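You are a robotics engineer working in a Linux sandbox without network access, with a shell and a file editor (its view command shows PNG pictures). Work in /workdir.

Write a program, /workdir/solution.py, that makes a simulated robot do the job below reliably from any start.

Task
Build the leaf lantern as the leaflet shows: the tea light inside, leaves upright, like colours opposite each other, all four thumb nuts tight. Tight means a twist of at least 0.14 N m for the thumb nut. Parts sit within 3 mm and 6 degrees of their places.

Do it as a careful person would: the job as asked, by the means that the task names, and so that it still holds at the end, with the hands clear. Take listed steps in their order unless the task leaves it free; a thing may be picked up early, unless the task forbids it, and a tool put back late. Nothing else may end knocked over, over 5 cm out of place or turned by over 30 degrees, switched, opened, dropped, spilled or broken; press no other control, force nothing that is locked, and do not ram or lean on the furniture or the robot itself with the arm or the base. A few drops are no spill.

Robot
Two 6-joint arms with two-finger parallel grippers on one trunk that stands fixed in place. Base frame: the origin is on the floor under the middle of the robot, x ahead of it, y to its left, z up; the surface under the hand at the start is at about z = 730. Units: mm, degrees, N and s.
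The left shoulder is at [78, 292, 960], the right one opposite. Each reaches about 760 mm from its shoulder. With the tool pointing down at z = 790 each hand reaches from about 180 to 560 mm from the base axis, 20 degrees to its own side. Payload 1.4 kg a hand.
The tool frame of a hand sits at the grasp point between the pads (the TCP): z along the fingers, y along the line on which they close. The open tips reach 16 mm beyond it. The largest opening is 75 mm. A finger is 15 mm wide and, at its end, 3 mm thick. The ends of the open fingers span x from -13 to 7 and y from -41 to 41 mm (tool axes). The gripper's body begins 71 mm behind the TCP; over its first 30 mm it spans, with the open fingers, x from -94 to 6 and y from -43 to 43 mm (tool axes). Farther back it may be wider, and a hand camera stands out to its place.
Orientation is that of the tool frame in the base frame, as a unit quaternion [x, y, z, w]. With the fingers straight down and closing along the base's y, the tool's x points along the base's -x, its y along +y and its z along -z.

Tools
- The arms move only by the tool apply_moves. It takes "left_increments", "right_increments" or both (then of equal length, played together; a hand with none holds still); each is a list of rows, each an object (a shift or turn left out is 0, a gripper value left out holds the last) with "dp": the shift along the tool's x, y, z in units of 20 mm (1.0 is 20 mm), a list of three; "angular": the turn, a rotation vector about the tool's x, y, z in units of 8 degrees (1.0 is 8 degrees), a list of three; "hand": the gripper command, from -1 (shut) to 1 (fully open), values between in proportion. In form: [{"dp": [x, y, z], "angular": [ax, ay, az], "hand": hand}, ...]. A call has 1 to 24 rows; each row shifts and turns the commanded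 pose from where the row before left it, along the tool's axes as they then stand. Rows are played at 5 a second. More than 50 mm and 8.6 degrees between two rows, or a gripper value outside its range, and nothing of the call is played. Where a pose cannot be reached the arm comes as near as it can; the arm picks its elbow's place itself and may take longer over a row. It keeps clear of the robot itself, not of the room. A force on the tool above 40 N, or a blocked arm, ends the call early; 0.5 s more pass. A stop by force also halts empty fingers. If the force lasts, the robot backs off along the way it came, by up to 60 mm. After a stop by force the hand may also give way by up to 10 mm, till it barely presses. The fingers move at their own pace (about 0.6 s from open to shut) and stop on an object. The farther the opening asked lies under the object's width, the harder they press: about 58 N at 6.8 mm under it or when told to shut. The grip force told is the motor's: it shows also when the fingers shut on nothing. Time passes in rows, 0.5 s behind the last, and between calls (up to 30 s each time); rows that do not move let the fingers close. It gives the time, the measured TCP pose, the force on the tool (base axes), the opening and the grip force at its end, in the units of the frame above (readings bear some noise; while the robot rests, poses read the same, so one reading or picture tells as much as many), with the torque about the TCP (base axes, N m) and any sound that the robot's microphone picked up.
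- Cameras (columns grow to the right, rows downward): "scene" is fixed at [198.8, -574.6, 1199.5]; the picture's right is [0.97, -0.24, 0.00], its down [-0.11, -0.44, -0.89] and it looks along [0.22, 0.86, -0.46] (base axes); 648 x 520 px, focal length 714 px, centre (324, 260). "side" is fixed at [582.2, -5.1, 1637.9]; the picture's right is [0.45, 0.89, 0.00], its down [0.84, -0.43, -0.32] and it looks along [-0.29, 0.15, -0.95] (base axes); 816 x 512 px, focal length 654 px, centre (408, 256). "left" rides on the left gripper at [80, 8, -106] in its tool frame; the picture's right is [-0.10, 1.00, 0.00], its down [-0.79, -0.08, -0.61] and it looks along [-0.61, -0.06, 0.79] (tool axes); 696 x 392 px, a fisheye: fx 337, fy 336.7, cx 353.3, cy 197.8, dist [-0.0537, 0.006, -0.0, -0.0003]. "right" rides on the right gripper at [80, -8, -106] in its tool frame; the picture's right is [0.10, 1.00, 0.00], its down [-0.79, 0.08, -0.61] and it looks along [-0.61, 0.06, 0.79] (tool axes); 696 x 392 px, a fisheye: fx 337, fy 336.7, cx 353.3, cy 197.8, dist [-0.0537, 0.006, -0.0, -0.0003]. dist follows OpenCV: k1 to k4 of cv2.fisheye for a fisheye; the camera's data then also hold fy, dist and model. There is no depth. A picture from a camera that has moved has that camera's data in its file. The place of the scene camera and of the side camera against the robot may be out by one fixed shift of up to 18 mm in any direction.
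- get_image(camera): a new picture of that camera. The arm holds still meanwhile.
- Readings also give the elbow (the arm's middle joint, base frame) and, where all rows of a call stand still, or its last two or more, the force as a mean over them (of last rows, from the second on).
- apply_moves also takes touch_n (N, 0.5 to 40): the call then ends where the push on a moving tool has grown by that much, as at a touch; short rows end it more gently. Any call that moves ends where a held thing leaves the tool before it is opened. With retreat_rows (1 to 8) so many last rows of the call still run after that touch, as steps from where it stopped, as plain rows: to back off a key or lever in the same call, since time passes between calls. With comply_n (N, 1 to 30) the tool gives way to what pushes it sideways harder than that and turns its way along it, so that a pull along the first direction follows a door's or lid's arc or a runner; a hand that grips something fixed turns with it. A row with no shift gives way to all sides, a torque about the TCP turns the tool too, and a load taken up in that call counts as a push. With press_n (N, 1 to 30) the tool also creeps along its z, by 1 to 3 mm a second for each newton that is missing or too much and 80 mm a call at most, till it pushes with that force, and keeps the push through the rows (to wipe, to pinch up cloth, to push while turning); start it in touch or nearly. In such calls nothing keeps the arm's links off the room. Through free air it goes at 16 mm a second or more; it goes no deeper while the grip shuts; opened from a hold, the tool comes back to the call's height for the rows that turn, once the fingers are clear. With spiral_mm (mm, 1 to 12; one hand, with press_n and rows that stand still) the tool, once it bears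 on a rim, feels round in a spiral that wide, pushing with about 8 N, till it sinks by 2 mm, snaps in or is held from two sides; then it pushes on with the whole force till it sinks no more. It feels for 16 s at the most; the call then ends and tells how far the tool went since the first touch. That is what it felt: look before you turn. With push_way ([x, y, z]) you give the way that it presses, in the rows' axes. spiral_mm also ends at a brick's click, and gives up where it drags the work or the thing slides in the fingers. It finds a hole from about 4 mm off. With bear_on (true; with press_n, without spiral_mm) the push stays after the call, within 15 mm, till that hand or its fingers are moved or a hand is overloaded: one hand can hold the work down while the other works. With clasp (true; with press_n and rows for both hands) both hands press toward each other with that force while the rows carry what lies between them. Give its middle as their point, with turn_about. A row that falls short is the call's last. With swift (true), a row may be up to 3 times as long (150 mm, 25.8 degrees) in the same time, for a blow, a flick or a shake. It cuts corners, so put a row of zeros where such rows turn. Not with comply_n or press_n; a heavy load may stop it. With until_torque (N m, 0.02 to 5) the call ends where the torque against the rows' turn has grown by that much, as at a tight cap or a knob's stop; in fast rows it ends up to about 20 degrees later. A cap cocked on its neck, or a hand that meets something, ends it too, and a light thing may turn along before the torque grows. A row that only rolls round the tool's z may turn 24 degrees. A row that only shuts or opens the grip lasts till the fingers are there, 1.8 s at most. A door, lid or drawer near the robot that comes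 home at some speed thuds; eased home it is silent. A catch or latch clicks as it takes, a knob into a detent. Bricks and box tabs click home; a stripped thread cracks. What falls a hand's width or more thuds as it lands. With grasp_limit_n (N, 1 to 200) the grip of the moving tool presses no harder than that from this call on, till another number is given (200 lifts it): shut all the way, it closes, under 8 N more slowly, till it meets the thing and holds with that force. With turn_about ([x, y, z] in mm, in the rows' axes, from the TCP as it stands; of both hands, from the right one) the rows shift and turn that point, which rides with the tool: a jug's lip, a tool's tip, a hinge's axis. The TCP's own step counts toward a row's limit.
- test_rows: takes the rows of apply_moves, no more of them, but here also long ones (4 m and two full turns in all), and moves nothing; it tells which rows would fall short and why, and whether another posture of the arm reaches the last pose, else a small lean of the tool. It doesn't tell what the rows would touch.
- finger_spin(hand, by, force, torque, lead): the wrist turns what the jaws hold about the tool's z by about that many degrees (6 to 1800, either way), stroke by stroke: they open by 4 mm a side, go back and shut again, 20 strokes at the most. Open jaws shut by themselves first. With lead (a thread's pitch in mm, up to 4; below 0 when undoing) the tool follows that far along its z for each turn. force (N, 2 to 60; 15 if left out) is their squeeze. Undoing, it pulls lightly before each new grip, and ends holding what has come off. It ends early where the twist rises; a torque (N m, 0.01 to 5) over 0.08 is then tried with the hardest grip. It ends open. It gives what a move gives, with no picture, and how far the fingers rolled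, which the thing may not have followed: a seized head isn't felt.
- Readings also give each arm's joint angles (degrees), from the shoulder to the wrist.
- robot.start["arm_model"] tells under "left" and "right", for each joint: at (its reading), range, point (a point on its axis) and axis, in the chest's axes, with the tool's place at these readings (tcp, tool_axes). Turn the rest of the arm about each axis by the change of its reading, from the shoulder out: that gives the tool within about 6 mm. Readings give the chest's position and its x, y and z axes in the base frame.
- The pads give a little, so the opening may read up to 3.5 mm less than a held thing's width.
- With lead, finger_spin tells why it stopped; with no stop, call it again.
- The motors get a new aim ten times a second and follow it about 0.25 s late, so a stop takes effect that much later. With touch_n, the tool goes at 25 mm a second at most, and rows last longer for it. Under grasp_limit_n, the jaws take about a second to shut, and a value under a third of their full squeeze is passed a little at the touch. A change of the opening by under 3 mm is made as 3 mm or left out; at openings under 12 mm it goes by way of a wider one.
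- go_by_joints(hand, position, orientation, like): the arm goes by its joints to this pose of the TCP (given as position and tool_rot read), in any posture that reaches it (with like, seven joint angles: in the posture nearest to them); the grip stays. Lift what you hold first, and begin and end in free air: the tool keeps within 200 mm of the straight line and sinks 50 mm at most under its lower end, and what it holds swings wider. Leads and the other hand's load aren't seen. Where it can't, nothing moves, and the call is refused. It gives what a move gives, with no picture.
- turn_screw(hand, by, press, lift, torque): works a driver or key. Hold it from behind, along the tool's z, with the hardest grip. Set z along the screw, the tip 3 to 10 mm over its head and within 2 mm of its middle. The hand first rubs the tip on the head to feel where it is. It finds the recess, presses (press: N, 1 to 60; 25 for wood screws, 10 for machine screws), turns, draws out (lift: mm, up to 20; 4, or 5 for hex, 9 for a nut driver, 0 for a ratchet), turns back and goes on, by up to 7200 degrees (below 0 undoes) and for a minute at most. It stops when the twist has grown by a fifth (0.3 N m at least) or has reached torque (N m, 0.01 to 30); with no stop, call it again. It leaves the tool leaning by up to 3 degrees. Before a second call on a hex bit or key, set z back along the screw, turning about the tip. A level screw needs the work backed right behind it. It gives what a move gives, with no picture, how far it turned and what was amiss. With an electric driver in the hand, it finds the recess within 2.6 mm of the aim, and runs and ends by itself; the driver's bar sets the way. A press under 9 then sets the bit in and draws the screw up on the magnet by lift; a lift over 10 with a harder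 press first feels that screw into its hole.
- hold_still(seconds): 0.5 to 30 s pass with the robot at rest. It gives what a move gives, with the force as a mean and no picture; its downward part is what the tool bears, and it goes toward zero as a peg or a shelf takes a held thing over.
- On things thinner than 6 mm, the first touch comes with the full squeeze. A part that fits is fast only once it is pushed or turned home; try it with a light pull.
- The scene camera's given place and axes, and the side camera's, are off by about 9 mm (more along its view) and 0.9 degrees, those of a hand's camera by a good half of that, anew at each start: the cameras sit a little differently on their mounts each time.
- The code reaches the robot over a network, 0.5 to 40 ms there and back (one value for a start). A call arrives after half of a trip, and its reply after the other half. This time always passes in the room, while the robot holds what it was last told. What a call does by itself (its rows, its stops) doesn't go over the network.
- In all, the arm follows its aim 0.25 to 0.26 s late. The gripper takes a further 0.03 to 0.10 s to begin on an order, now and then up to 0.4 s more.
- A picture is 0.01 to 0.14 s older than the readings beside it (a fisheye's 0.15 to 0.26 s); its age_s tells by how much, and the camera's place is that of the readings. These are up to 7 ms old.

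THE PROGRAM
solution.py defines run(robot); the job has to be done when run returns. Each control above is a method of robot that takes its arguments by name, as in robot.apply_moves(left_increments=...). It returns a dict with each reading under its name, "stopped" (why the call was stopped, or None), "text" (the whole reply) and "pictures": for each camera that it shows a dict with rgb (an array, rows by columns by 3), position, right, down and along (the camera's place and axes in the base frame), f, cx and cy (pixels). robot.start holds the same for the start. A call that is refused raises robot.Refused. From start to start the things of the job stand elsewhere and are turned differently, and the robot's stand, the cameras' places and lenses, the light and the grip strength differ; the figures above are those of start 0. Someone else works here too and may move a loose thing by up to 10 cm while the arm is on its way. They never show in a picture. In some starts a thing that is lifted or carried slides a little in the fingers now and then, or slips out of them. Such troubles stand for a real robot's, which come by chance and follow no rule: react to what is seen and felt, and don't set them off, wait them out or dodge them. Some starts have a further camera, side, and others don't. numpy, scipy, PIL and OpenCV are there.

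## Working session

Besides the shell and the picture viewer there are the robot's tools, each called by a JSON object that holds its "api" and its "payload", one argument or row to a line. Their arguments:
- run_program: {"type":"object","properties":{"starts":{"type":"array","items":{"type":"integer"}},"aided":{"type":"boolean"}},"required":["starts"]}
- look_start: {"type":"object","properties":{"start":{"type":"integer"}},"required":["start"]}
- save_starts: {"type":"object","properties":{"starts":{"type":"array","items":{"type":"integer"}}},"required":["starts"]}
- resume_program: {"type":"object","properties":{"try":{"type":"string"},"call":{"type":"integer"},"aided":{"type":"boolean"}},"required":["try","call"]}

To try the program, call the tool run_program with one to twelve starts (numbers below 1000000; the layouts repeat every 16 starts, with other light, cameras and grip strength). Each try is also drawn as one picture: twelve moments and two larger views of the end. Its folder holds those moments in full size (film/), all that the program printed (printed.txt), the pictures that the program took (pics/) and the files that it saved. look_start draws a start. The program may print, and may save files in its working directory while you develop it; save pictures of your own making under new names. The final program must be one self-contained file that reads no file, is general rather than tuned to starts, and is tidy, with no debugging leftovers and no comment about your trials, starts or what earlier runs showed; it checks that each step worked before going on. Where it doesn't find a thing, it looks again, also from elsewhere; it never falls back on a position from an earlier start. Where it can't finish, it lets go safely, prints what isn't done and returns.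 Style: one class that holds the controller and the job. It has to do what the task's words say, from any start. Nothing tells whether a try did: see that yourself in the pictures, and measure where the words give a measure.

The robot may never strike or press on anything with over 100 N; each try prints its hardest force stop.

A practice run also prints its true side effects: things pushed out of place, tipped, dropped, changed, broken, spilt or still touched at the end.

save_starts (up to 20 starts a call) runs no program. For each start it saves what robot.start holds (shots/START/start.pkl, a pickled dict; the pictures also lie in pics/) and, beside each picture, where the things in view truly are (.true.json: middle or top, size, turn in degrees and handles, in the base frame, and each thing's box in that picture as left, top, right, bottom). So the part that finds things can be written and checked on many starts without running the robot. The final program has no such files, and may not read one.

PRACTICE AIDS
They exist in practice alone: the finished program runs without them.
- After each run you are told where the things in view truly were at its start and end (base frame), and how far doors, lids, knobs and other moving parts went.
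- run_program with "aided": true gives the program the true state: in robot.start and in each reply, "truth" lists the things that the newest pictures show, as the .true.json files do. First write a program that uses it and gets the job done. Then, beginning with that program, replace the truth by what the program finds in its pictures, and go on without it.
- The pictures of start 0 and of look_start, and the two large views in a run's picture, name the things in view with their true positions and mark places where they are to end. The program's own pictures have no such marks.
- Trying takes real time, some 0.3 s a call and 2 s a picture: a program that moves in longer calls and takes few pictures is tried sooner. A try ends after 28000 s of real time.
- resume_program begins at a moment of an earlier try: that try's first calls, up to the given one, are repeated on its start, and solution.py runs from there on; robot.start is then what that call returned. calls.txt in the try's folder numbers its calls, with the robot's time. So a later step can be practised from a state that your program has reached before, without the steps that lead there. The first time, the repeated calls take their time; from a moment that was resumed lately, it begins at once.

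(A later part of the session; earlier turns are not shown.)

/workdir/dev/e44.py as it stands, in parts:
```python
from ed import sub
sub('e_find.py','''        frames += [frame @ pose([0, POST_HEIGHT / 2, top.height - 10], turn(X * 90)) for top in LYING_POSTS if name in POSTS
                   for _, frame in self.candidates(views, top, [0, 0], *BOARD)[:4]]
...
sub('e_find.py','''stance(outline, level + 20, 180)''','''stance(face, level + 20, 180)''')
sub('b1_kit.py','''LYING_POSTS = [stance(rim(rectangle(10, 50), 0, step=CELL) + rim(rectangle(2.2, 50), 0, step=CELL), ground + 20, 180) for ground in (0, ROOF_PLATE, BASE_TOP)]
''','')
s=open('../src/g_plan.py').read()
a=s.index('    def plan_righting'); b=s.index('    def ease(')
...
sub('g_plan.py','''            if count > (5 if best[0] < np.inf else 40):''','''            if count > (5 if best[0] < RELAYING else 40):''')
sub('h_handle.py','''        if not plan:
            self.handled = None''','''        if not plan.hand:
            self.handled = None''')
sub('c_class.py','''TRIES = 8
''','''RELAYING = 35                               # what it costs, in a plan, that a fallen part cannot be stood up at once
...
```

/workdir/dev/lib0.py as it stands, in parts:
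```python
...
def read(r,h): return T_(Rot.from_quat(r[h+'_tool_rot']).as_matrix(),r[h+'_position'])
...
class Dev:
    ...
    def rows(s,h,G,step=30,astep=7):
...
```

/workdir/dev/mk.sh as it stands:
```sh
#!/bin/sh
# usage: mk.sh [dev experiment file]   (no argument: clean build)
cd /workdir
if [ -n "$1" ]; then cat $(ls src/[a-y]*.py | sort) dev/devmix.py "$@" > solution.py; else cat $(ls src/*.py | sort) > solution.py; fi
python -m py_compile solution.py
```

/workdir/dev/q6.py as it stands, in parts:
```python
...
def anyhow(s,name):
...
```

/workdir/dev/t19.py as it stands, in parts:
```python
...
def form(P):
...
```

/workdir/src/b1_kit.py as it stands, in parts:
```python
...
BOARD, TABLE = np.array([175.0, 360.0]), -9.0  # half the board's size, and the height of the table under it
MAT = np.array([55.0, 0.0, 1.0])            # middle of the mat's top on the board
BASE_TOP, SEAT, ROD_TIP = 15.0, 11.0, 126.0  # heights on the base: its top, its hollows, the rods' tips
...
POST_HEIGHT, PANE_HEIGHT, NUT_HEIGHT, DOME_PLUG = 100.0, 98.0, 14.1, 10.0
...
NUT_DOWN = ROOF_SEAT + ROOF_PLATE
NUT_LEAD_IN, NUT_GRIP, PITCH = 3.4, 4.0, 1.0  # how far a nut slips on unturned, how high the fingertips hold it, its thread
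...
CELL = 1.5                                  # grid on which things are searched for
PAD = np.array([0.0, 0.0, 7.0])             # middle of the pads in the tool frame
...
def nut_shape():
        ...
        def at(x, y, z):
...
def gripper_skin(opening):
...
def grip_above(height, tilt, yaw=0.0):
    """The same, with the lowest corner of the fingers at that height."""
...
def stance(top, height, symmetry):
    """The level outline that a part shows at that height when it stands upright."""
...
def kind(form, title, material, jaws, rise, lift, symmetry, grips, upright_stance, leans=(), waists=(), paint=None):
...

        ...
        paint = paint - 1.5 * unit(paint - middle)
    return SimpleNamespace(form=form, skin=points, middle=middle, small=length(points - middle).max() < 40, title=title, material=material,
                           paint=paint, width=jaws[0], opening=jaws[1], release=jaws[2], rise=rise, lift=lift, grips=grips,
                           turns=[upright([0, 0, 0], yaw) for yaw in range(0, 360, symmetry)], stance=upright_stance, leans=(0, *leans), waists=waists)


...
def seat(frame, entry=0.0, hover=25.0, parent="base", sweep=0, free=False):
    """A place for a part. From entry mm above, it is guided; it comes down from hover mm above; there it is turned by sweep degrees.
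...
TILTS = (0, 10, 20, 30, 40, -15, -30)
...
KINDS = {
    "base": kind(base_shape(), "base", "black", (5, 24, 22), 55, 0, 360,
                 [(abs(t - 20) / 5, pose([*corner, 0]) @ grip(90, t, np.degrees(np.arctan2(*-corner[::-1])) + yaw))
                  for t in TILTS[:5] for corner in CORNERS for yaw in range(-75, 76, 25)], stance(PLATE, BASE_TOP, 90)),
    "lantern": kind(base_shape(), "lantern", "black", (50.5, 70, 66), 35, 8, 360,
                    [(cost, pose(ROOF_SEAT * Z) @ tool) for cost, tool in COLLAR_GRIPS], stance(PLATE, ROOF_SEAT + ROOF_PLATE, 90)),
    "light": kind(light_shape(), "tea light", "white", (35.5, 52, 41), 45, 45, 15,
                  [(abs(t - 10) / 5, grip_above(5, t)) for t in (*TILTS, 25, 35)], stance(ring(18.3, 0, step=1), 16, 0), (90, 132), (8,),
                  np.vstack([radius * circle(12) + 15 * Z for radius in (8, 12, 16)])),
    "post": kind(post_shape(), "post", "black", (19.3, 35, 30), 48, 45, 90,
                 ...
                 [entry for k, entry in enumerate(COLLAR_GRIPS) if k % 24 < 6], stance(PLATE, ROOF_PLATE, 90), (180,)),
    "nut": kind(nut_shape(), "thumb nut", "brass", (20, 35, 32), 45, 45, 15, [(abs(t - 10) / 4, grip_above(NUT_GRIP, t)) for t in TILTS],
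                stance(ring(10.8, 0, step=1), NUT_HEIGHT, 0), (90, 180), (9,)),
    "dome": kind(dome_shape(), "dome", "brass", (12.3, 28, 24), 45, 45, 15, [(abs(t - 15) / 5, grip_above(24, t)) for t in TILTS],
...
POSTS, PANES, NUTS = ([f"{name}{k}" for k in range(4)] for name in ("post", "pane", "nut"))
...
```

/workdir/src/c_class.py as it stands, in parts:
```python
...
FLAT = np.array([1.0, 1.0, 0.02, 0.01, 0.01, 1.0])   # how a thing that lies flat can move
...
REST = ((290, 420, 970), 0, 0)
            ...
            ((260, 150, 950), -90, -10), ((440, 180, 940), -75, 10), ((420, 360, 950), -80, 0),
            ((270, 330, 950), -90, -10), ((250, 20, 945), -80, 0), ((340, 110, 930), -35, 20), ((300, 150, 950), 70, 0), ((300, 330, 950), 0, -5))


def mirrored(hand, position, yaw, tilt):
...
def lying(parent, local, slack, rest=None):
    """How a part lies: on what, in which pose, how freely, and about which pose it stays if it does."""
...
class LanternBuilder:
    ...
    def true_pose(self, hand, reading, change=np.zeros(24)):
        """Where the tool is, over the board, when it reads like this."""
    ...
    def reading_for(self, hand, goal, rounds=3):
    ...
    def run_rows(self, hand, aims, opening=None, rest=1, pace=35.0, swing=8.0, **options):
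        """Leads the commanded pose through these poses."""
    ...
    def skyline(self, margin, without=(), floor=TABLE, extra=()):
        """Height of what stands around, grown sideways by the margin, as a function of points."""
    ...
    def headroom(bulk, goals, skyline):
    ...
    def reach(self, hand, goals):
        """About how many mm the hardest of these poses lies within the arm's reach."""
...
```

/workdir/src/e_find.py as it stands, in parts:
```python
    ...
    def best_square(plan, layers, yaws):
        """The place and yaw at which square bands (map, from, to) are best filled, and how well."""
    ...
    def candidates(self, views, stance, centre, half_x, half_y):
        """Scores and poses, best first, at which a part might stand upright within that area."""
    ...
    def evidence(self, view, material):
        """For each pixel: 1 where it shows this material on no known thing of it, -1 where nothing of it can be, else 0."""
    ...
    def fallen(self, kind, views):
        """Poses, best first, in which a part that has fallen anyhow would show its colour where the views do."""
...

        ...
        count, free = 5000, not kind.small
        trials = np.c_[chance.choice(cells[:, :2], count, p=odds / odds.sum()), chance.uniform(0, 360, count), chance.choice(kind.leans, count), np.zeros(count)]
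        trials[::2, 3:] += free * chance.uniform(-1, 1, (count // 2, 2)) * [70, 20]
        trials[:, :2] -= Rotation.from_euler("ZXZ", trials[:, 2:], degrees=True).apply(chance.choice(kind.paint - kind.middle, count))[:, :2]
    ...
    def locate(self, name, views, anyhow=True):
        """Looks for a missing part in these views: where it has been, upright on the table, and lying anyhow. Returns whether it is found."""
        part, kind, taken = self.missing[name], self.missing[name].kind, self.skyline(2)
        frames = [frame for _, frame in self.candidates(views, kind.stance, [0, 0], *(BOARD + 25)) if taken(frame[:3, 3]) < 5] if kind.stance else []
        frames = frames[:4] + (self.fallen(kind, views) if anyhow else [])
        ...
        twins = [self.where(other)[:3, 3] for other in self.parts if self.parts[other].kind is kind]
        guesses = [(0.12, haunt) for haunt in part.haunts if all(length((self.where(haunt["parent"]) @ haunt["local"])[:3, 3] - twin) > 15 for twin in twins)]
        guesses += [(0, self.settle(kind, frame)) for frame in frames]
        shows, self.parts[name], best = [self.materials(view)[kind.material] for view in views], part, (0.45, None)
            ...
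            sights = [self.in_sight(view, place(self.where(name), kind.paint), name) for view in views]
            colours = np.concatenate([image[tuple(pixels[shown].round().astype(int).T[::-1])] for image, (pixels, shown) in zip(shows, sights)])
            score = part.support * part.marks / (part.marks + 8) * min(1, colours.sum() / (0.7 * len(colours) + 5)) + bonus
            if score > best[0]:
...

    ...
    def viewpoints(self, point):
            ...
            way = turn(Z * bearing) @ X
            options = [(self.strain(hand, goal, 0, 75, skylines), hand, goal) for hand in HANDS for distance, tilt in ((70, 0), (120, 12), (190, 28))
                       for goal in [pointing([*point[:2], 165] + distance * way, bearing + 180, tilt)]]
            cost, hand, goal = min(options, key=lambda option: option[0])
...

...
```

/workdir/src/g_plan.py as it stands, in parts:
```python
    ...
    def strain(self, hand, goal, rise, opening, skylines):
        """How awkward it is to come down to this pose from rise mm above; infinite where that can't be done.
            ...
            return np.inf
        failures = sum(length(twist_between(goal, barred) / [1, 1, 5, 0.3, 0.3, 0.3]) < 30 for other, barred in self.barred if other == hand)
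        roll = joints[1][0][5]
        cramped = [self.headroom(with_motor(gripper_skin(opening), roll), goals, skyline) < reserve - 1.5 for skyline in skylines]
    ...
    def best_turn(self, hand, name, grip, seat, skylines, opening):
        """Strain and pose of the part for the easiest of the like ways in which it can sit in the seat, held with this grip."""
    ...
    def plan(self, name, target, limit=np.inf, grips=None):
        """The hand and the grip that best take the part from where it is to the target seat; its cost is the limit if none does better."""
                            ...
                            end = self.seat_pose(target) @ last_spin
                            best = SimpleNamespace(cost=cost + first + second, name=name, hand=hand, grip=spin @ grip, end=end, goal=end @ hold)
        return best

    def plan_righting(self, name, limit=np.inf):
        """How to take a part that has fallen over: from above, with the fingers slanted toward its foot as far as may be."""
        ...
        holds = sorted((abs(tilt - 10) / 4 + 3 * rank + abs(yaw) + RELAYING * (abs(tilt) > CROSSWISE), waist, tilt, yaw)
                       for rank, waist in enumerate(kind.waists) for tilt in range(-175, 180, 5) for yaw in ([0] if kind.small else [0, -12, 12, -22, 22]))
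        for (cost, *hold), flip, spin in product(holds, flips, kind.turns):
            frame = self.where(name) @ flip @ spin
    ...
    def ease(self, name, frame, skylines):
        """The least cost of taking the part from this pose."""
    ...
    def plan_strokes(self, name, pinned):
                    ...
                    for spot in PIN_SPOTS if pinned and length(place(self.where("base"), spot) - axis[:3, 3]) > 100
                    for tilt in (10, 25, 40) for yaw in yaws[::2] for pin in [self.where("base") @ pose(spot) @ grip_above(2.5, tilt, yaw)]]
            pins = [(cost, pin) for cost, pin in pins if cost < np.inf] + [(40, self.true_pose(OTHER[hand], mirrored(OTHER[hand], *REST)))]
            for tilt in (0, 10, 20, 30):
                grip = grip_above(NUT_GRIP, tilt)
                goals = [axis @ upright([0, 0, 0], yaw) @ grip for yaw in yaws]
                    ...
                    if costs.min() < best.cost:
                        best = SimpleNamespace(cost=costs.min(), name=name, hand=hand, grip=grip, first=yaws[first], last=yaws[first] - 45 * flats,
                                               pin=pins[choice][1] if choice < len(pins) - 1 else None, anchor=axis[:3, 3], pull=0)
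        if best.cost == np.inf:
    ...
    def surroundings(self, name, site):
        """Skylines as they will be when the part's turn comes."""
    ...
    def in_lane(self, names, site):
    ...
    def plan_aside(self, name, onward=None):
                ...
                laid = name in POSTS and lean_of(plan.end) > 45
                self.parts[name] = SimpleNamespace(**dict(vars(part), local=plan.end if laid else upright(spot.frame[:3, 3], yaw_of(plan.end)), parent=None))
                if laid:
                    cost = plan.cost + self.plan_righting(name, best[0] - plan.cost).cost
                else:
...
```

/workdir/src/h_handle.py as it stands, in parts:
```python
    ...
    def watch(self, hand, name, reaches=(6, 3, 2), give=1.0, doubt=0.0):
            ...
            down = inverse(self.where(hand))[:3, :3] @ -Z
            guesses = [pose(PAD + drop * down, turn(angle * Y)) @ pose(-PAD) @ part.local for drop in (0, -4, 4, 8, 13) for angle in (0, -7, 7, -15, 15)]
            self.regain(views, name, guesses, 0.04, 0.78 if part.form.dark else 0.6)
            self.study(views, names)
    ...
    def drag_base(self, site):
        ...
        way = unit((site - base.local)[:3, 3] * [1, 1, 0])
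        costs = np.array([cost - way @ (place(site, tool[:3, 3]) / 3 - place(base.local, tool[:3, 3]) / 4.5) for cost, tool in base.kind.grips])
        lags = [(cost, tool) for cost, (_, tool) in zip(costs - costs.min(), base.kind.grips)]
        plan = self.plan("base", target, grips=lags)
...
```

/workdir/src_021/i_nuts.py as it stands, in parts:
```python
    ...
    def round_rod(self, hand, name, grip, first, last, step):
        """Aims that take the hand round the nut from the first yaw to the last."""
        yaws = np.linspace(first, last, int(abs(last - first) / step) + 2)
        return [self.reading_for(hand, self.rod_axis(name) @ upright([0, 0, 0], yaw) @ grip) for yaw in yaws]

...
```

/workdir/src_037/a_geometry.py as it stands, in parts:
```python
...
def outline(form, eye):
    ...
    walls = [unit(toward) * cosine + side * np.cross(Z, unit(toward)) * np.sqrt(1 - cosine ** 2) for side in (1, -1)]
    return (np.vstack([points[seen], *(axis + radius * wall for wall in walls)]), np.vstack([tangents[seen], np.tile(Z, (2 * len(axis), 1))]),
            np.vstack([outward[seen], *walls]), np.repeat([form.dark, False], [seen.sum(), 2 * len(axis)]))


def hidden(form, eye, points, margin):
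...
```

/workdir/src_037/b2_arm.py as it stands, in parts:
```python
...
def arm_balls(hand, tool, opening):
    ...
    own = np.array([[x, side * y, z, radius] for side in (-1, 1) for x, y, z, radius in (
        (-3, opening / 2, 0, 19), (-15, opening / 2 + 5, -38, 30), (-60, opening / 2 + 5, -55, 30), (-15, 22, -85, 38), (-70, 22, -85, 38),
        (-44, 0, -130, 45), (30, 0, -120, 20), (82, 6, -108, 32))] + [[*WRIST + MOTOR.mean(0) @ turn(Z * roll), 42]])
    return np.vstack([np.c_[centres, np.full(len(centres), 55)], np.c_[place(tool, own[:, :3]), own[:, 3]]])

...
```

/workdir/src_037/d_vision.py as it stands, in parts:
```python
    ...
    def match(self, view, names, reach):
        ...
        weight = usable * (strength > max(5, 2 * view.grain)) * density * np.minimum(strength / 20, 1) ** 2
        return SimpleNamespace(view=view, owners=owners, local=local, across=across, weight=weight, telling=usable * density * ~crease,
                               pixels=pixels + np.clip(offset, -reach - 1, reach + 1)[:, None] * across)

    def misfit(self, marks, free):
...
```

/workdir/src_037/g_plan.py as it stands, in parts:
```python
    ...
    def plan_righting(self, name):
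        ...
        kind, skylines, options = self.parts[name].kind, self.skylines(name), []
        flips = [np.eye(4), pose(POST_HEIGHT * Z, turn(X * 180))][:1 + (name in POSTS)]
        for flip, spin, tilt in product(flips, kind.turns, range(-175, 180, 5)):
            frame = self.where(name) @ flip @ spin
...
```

```bash
cd /workdir; cp -r src src_038b; cd dev; (timeout 400 python dry.py 5 2>&1 | tail -1 > /tmp/dry_before.txt); cat > e45.py <<'EOF'
R={
('a_geometry.py',212,2):'''    return (np.vstack([points[seen], *(axis + radius * wall for wall in walls)]),
            np.vstack([tangents[seen], np.tile(Z, (2 * len(axis), 1))]),
            np.vstack([outward[seen], *walls]),
            np.repeat([form.dark, False], [seen.sum(), 2 * len(axis)]))''',
('b1_kit.py',98,2):'''        joint = [knuckle, at(7, 0, -11.7), at(-29, 1, -11.7), at(-29, 6, -11.7)]
        pieces += solid([tip, at(7, 0, 16), at(-8, 0, 16), at(-8, 3, 16), *joint])
        pieces += solid([*joint, *(at(x, y, -51) for x in (-70, 7) for y in (3, 24))])''',
('b1_kit.py',140,1):'''    """A grip as it was seen, with the part's axis put midway between the pads and, if it is square, a face flat on them."""''',
('b1_kit.py',143,1):'''    rotation = turn(np.degrees(np.cross(pads[:3, 1], across))) @ pads[:3, :3]
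    return pose(pads[:3, 3] - (pads[:3, 3] @ across) * across, rotation) @ pose(-PAD)''',
('b1_kit.py',149,1):'''    yaws = list(np.arange(0, symmetry, 2.5)) or [0.0]
    return SimpleNamespace(edges=edges, height=height, radius=length(edges[:, :2]).max(), yaws=yaws)''',
('b1_kit.py',155,3):'''    jaws: what they read on it, how wide they open to go round it, and how wide to leave it.
    rise, lift: from how far above they come down to it, and how far up it is free of where it stood.
    symmetry: the turn after which it looks the same.
    grips: pairs of a cost and a tool pose in its frame.
    leans, waists: the angles at which it rests when it has fallen, and the heights on it at which it is then taken.
    paint: points on its material."""''',
('b1_kit.py',163,3):'''    return SimpleNamespace(form=form, skin=points, middle=middle, small=length(points - middle).max() < 40,
                           title=title, material=material, paint=paint, width=jaws[0], opening=jaws[1], release=jaws[2],
                           rise=rise, lift=lift, grips=grips, stance=upright_stance, leans=(0, *leans), waists=waists,
                           turns=[upright([0, 0, 0], yaw) for yaw in range(0, 360, symmetry)])''',
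('b1_kit.py',181,1):'''    lowest = min(place(lean, kind.skin)[:, 2].min(), place(lean @ tool, gripper_skin(kind.release))[:, 2].min() - 1.5)
    return shifted(lean, -lowest * Z)''',
('b1_kit.py',185,2):'''    """A place for a part. It comes down from hover mm above, is guided from entry mm above, and is then turned by sweep degrees.

    On a free place it may stand turned any way."""''',
('b1_kit.py',200,2):'''                  [(abs(t - 10) / 5, grip_above(5, t)) for t in (*TILTS, 25, 35)], stance(ring(18.3, 0, step=1), 16, 0),
                  (90, 132), (8,), np.vstack([radius * circle(12) + 15 * Z for radius in (8, 12, 16)])),''',
('b1_kit.py',212,1):'''    "nut": kind(nut_shape(), "thumb nut", "brass", (20, 35, 32), 45, 45, 15,
                [(abs(t - 10) / 4, grip_above(NUT_GRIP, t)) for t in TILTS],''',
('b2_arm.py',67,2):'''        (-3, opening / 2, 0, 19), (-15, opening / 2 + 5, -38, 30), (-60, opening / 2 + 5, -55, 30),
        (-15, 22, -85, 38), (-70, 22, -85, 38), (-44, 0, -130, 45), (30, 0, -120, 20), (82, 6, -108, 32))]
        + [[*WRIST + MOTOR.mean(0) @ turn(Z * roll), 42]])''',
('c_class.py',27,1):'''            ((270, 330, 950), -90, -10), ((250, 20, 945), -80, 0), ((340, 110, 930), -35, 20),
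            ((300, 150, 950), 70, 0), ((300, 330, 950), 0, -5))''',
('c_class.py',181,1):'''            hull = cv2.convexHull((16 * (points[:, :2] + corner)[:, ::-1]).astype(np.int32))
            cv2.fillConvexPoly(heights, hull, points[:, 2].max(), shift=4)''',
('c_class.py',208,1):'''            raised = shifted(goal, height * Z)
            if self.headroom(bulk, [raised], skyline) > 10 or self.reach(hand, [shifted(raised, 5 * Z)]) < 3:''',
('d_vision.py',5,2):'''        self.parts[name] = SimpleNamespace(
            kind=KINDS.get(name.rstrip("0123")), form=form, local=local, parent=parent, rest=None, slack=slack,
            spread=np.zeros((6, 6)), support=0.0, marks=0.0, haunts=[], lost_at=local[:3, 3])''',
('d_vision.py',37,1):'''                starts = points[:, None, None]
                points = (starts + np.linspace(0, 1, 5)[:, None] * (points[:, None] - starts)).reshape(-1, 3)''',
('d_vision.py',56,1):'''        grain = np.median(length(smooth[:, 2:] - smooth[:, :-2])[inside[:, 1:-1]])
        return SimpleNamespace(hand=hand, lens=picture, rgb=rgb, inside=inside, grain=grain)''',
('d_vision.py',94,1):'''            axes = frame[:3, :3].T
            rows.append(np.hstack([points, place(frame, points), tangents @ axes, outward @ axes, dark[:, None]]))''',
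('d_vision.py',136,2):'''        return SimpleNamespace(view=view, owners=owners, local=local, across=across, weight=weight,
                               telling=usable * density * ~crease,
                               pixels=pixels + np.clip(offset, -reach - 1, reach + 1)[:, None] * across)''',
('d_vision.py',171,1):'''                drifts = [twist_between(mean, self.parts[name].local) for name, (mean, _) in priors.items()]
                pull = stiffness @ np.concatenate(drifts)''',
('d_vision.py',186,1):'''            fitting = sum((marks.telling * good * (marks.owners == name)).sum() for marks, good in agreed)
            part.support = fitting / max(part.marks, 1e-9)''',
('e_find.py',10,1):'''        rgb = cv2.remap(view.rgb, pixels, None, cv2.INTER_LINEAR)
        return SimpleNamespace(rgb=rgb, inside=seen, pixels=pixels, grid=grid, cell=cell, frame=frame)''',
('e_find.py',51,2):'''        layers = [(kinds["mat"] + kinds["black"], 0, 70), (kinds["mat"], 70, 93), (kinds["wood"], 100, 120)]
        score, middle = self.best_square(plan, layers, range(-20, 21, 4))''',
('e_find.py',76,2):'''            cells = (points[:, :2] / CELL + size).round().astype(int)
            np.add.at(stencil, tuple(cells.T), -(tangents @ [1, 1j, 0]) ** 2 / len(points))
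            scores.append(sum(cv2.filter2D(np.float32(share(edges)), -1, share(stencil), borderType=cv2.BORDER_CONSTANT)
                              for share in (np.real, np.imag)))''',
('e_find.py',99,1):'''                pixels = project(view.lens, place(inverse(view.eye), points))
                cells = np.clip(pixels.round().astype(int), 0, np.array(evidence.shape[::-1]) - 1)''',
('e_find.py',117,1):'''        trials = np.c_[chance.choice(cells[:, :2], count, p=odds / odds.sum()), chance.uniform(0, 360, count),
                       chance.choice(kind.leans, count), np.zeros(count)]''',
('e_find.py',119,1):'''        spots = chance.choice(kind.paint - kind.middle, count)
        trials[:, :2] -= Rotation.from_euler("ZXZ", trials[:, 2:], degrees=True).apply(spots)[:, :2]''',
('e_find.py',125,1):'''                changes = chance.normal(size=(kept, 5)) * (chance.random((kept, 5)) < 0.5)
                others = trials + step * changes * [0.7, 0.7, 1, free, 2 * free]''',
('e_find.py',137,2):'''        """Poses in which the edges suggest a post lying flat: on the board, or dark on dark on the roof or the base."""
        ground = self.skyline(0)
        face = rim(rectangle(10, POST_HEIGHT / 2), 0, step=CELL) + rim(rectangle(2.2, POST_HEIGHT / 2), 0, step=CELL)''',
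('e_find.py',154,1):'''            slack = (FLAT.reshape(2, 3) @ np.abs(rotation)).ravel()
            return lying(None, shifted(flat, (heights[0] - points[:, 2].min()) * Z), slack)''',
('e_find.py',158,1):'''        """Looks for a missing part in these views: where it has been, upright on the table, and lying anyhow.

        Returns whether it is found."""''',
('e_find.py',160,2):'''        standing = self.candidates(views, kind.stance, [0, 0], *(BOARD + 25)) if kind.stance else []
        frames = [frame for _, frame in standing if taken(frame[:3, 3]) < 5][:4]
        frames += self.fallen(kind, views) if anyhow else []''',
('e_find.py',164,1):'''        guesses = [(0.12, haunt) for haunt in part.haunts
                   if all(length((self.where(haunt["parent"]) @ haunt["local"])[:3, 3] - twin) > 15 for twin in twins)]''',
('e_find.py',172,1):'''            colours = np.concatenate([image[tuple(pixels[shown].round().astype(int).T[::-1])]
                                      for image, (pixels, shown) in zip(shows, sights)])''',
('e_find.py',199,1):'''            options = [(self.strain(hand, goal, 0, 75, skylines), hand, goal)
                       for hand in HANDS for distance, tilt in ((70, 0), (120, 12), (190, 28))''',
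('e_find.py',224,1):'''        points = place(self.where(name), [[x, 0, z] for x in range(-18, 19, 3) for z in range(36, 76, 3)])
        total, weights = 0.0, 1e-9''',
('g_plan.py',14,1):'''        failures = sum(length(twist_between(goal, barred) / [1, 1, 5, 0.3, 0.3, 0.3]) < 30
                       for other, barred in self.barred if other == hand)''',
('g_plan.py',44,1):'''        """The hand and the grip that best take the part to the target seat; no hand, if none does it for less than the limit."""''',
('g_plan.py',57,1):'''                            best = SimpleNamespace(cost=cost + first + second, name=name, hand=hand,
                                                   grip=spin @ grip, end=end, goal=end @ hold)''',
('g_plan.py',63,1):'''        flips = [np.eye(4), pose(POST_HEIGHT * Z, turn(X * 180))][:1 + (name in POSTS)]
        spots = list(islice(self.free_spots(name), 20))''',
('g_plan.py',65,1):'''                       for rank, waist in enumerate(kind.waists) for tilt in range(-175, 180, 5)
                       for yaw in ([0] if kind.small else [0, -12, 12, -22, 22]))''',
('g_plan.py',74,1):'''                    endings = (self.best_turn(hand, name, taken, spot, skylines, kind.release)[0] for spot in spots)
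                    if total < best.cost and any(strain < 12 for strain in endings):''',
('g_plan.py',80,5):'''        kind, source, best = self.parts[name].kind, seat(frame, hover=self.parts[name].kind.rise, parent=None), np.inf
        for cost, grip in sorted(kind.grips, key=lambda entry: entry[0]):
            for hand in HANDS:
                if cost < best:
                    best = min(best, cost + self.best_turn(hand, name, grip, source, skylines, kind.opening)[0])''',
('g_plan.py',110,2):'''                    for tilt in (10, 25, 40) for yaw in yaws[::2]
                    for pin in [self.where("base") @ pose(spot) @ grip_above(2.5, tilt, yaw)]]
            pins = [(cost, pin) for cost, pin in pins if cost < np.inf]
            pins.append((40, self.true_pose(OTHER[hand], mirrored(OTHER[hand], *REST))))''',
('g_plan.py',116,1):'''                strains = np.c_[[self.strain(hand, goal, 20, 34, skylines) for goal in goals]] + [cost for cost, _ in pins]
                strains += np.where(gaps < 12, np.inf, np.maximum(35 - gaps, 0) / 5)''',
('g_plan.py',118,1):'''                    costs = np.max([np.roll(strains, k, 0) for k in range(3 * flats + 1)], 0) + tilt / 10 + 30 / flats''',
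('g_plan.py',121,1):'''                        best = SimpleNamespace(cost=costs.min(), name=name, hand=hand, grip=grip,
                                               first=yaws[first], last=yaws[first] - 45 * flats,''',
('g_plan.py',131,1):'''        corners = np.c_[rectangle(66, 66), np.full(4, BASE_TOP)]
        return np.vstack([place(frame, corners) for frame in (pose(MAT), self.where("base"), site)])''',
('g_plan.py',189,1):'''        far_x, far_y = BOARD - radius
        spots = np.mgrid[12 - far_x:far_x:16, 12 - far_y:far_y:16, 0:1].reshape(3, -1).T''',
('g_plan.py',198,1):'''        """The plan for taking the part to a free spot, and that spot. From there it is easily taken to the onward seat, if any."""''',
('g_plan.py',206,6):'''                end = plan.end if laid else upright(spot.frame[:3, 3], yaw_of(plan.end))
                self.parts[name] = SimpleNamespace(**dict(vars(part), local=end, parent=None))
                if laid:
                    cost = plan.cost + self.plan_righting(name, best[0] - plan.cost).cost
                elif onward:
                    cost = plan.cost + self.plan(name, onward, best[0] - plan.cost).cost
                else:
                    cost = plan.cost + self.ease(name, end, later)
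                self.parts[name] = part''',
('h_handle.py',25,2):'''            yaw = yaw_of(base.local)
            guesses += [upright([*frame[:2, 3], base.local[2, 3]], yaw + wrap(yaw_of(frame) - yaw, 90)) for _, frame in found[:4]]''',
('h_handle.py',41,1):'''            guesses = [pose(PAD + drop * down, turn(angle * Y)) @ pose(-PAD) @ part.local
                       for drop in (0, -4, 4, 8, 13) for angle in (0, -7, 7, -15, 15)]''',
('h_handle.py',222,1):'''                work += [shifted(self.where(best.name) @ best.grip, height * Z) for height in (0, 60)]
                self.stand_by(OTHER[best.hand], work)''',
('h_handle.py',232,1):'''        costs = np.array([cost - way @ (place(site, tool[:3, 3]) / 3 - place(base.local, tool[:3, 3]) / 4.5)
                          for cost, tool in base.kind.grips])''',
('i_nuts.py',15,1):'''        yaws = np.linspace(first, last, int(abs(last - first) / step) + 2)
        return [self.reading_for(plan.hand, self.on_nut(plan, yaw)) for yaw in yaws]''',
('i_nuts.py',20,1):'''        aims = [shifted(aim, -press * Z) for aim in self.round_rod(plan, first, last, 12)]
        self.run_rows(plan.hand, aims, rest=2, swing=12.4, swift=True)''',
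('i_nuts.py',22,1):'''        height = max(part.local[2, 3] - PITCH * (first - last) / 360, NUT_DOWN)
        part.local = pose([*50 * np.sign(part.local[:2, 3]), height], part.local[:3, :3])''',
('j_job.py',65,1):'''            in_the_way = moving and self.in_lane([name], self.site)
            if in_the_way or self.ease(name, self.where(name), self.surroundings(name, self.site)) > 14:''',
}
files={}
for (f,n,k),new in sorted(R.items(),reverse=True):
    L=files.setdefault(f,open('../src_038b/'+f).read().split('\n'))
    L[n-1:n-1+k]=new.split('\n')
for f,L in files.items(): open('../src/'+f,'w').write('\n'.join(L))
EOF
python e45.py; cd ..; diff -r src_038b src | grep '^<' | awk 'length<=134' | cut -c1-150; awk 'length>132 {print FILENAME":"FNR": "$0}' src/*.py; cd dev;  timeout 400 python dry.py 5 2>&1 | tail -1 > /tmp/dry_after.txt; diff <(sed 's/ [0-9]*s / /' /tmp/dry_before.txt) <(sed 's/ [0-9]*s / /' /tmp/dry_after.txt) && echo same; python fd.py 038_start401 171 4
```

```text
<             np.vstack([outward[seen], *walls]), np.repeat([form.dark, False], [seen.sum(), 2 * len(axis)]))
<     jaws holds what they read on it, what they need to go round it, and to leave it; they come down to it from rise mm above; lift
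<                            paint=paint, width=jaws[0], opening=jaws[1], release=jaws[2], rise=rise, lift=lift, grips=grips,
<     On a free one it may stand turned any way."""
<                   np.vstack([radius * circle(12) + 15 * Z for radius in (8, 12, 16)])),
<         (-44, 0, -130, 45), (30, 0, -120, 20), (82, 6, -108, 32))] + [[*WRIST + MOTOR.mean(0) @ turn(Z * roll), 42]])
<                                            spread=np.zeros((6, 6)), support=0.0, marks=0.0, haunts=[], lost_at=local[:3, 3])
<                                          range(-20, 21, 4))
<         frames = frames[:4] + (self.fallen(kind, views) if anyhow else [])
<         kind, best = self.parts[name].kind, np.inf
<                         for _, frame in found[:4]]
same
post3 True 7.5s 41 ('<[ 33.79 134.24  15.37] z[0.92 0.39 0.  ] yaw 113>', array([1. , 1. , 1. , 1.5, 1.5, 1.5]))
35 0.95/114 [ 79. 153.  16.] 90 [ 79.8 153.8  15.4] 90
40 0.64/95 [-166.  171.   25.] 90 [-162.3  172.3   22.7] 92
32 0.56/203 [184. 150.  10.] 90 [182.7 149.   10. ] 89
20 0.52/147 [202. 106.  68.] 129 [203.3 107.4  68.4] 130
11 0.45/98 [197. 115.  86.] 27 [197.  114.7  87. ] 27
37 0.45/99 [ 73. 251.  16.] 90 [ 74.  249.1  15.6] 90
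{cost=17.65 hand=left frame=<[125.86 173.27  15.47] z[-0.92 -0.39 -0.  ] yaw -73> grip=<[ 8.31  0.03 80.5 ] z[-0.77  0.   -0.64] yaw 180>} tilt -50 0.7s
```

```bash
cd /workdir; sh dev/mk.sh; cp -r src src_039; cp solution.py solution_039.py; python -c "import solution" ; grep -n "open(\|pickle\|truth\|print(" solution.py
```

```text
2186:            print("The lantern is built.")
2188:            print(f"The lantern is not finished: {begun[-1]} and all after that are not done, because {trouble}.")
```

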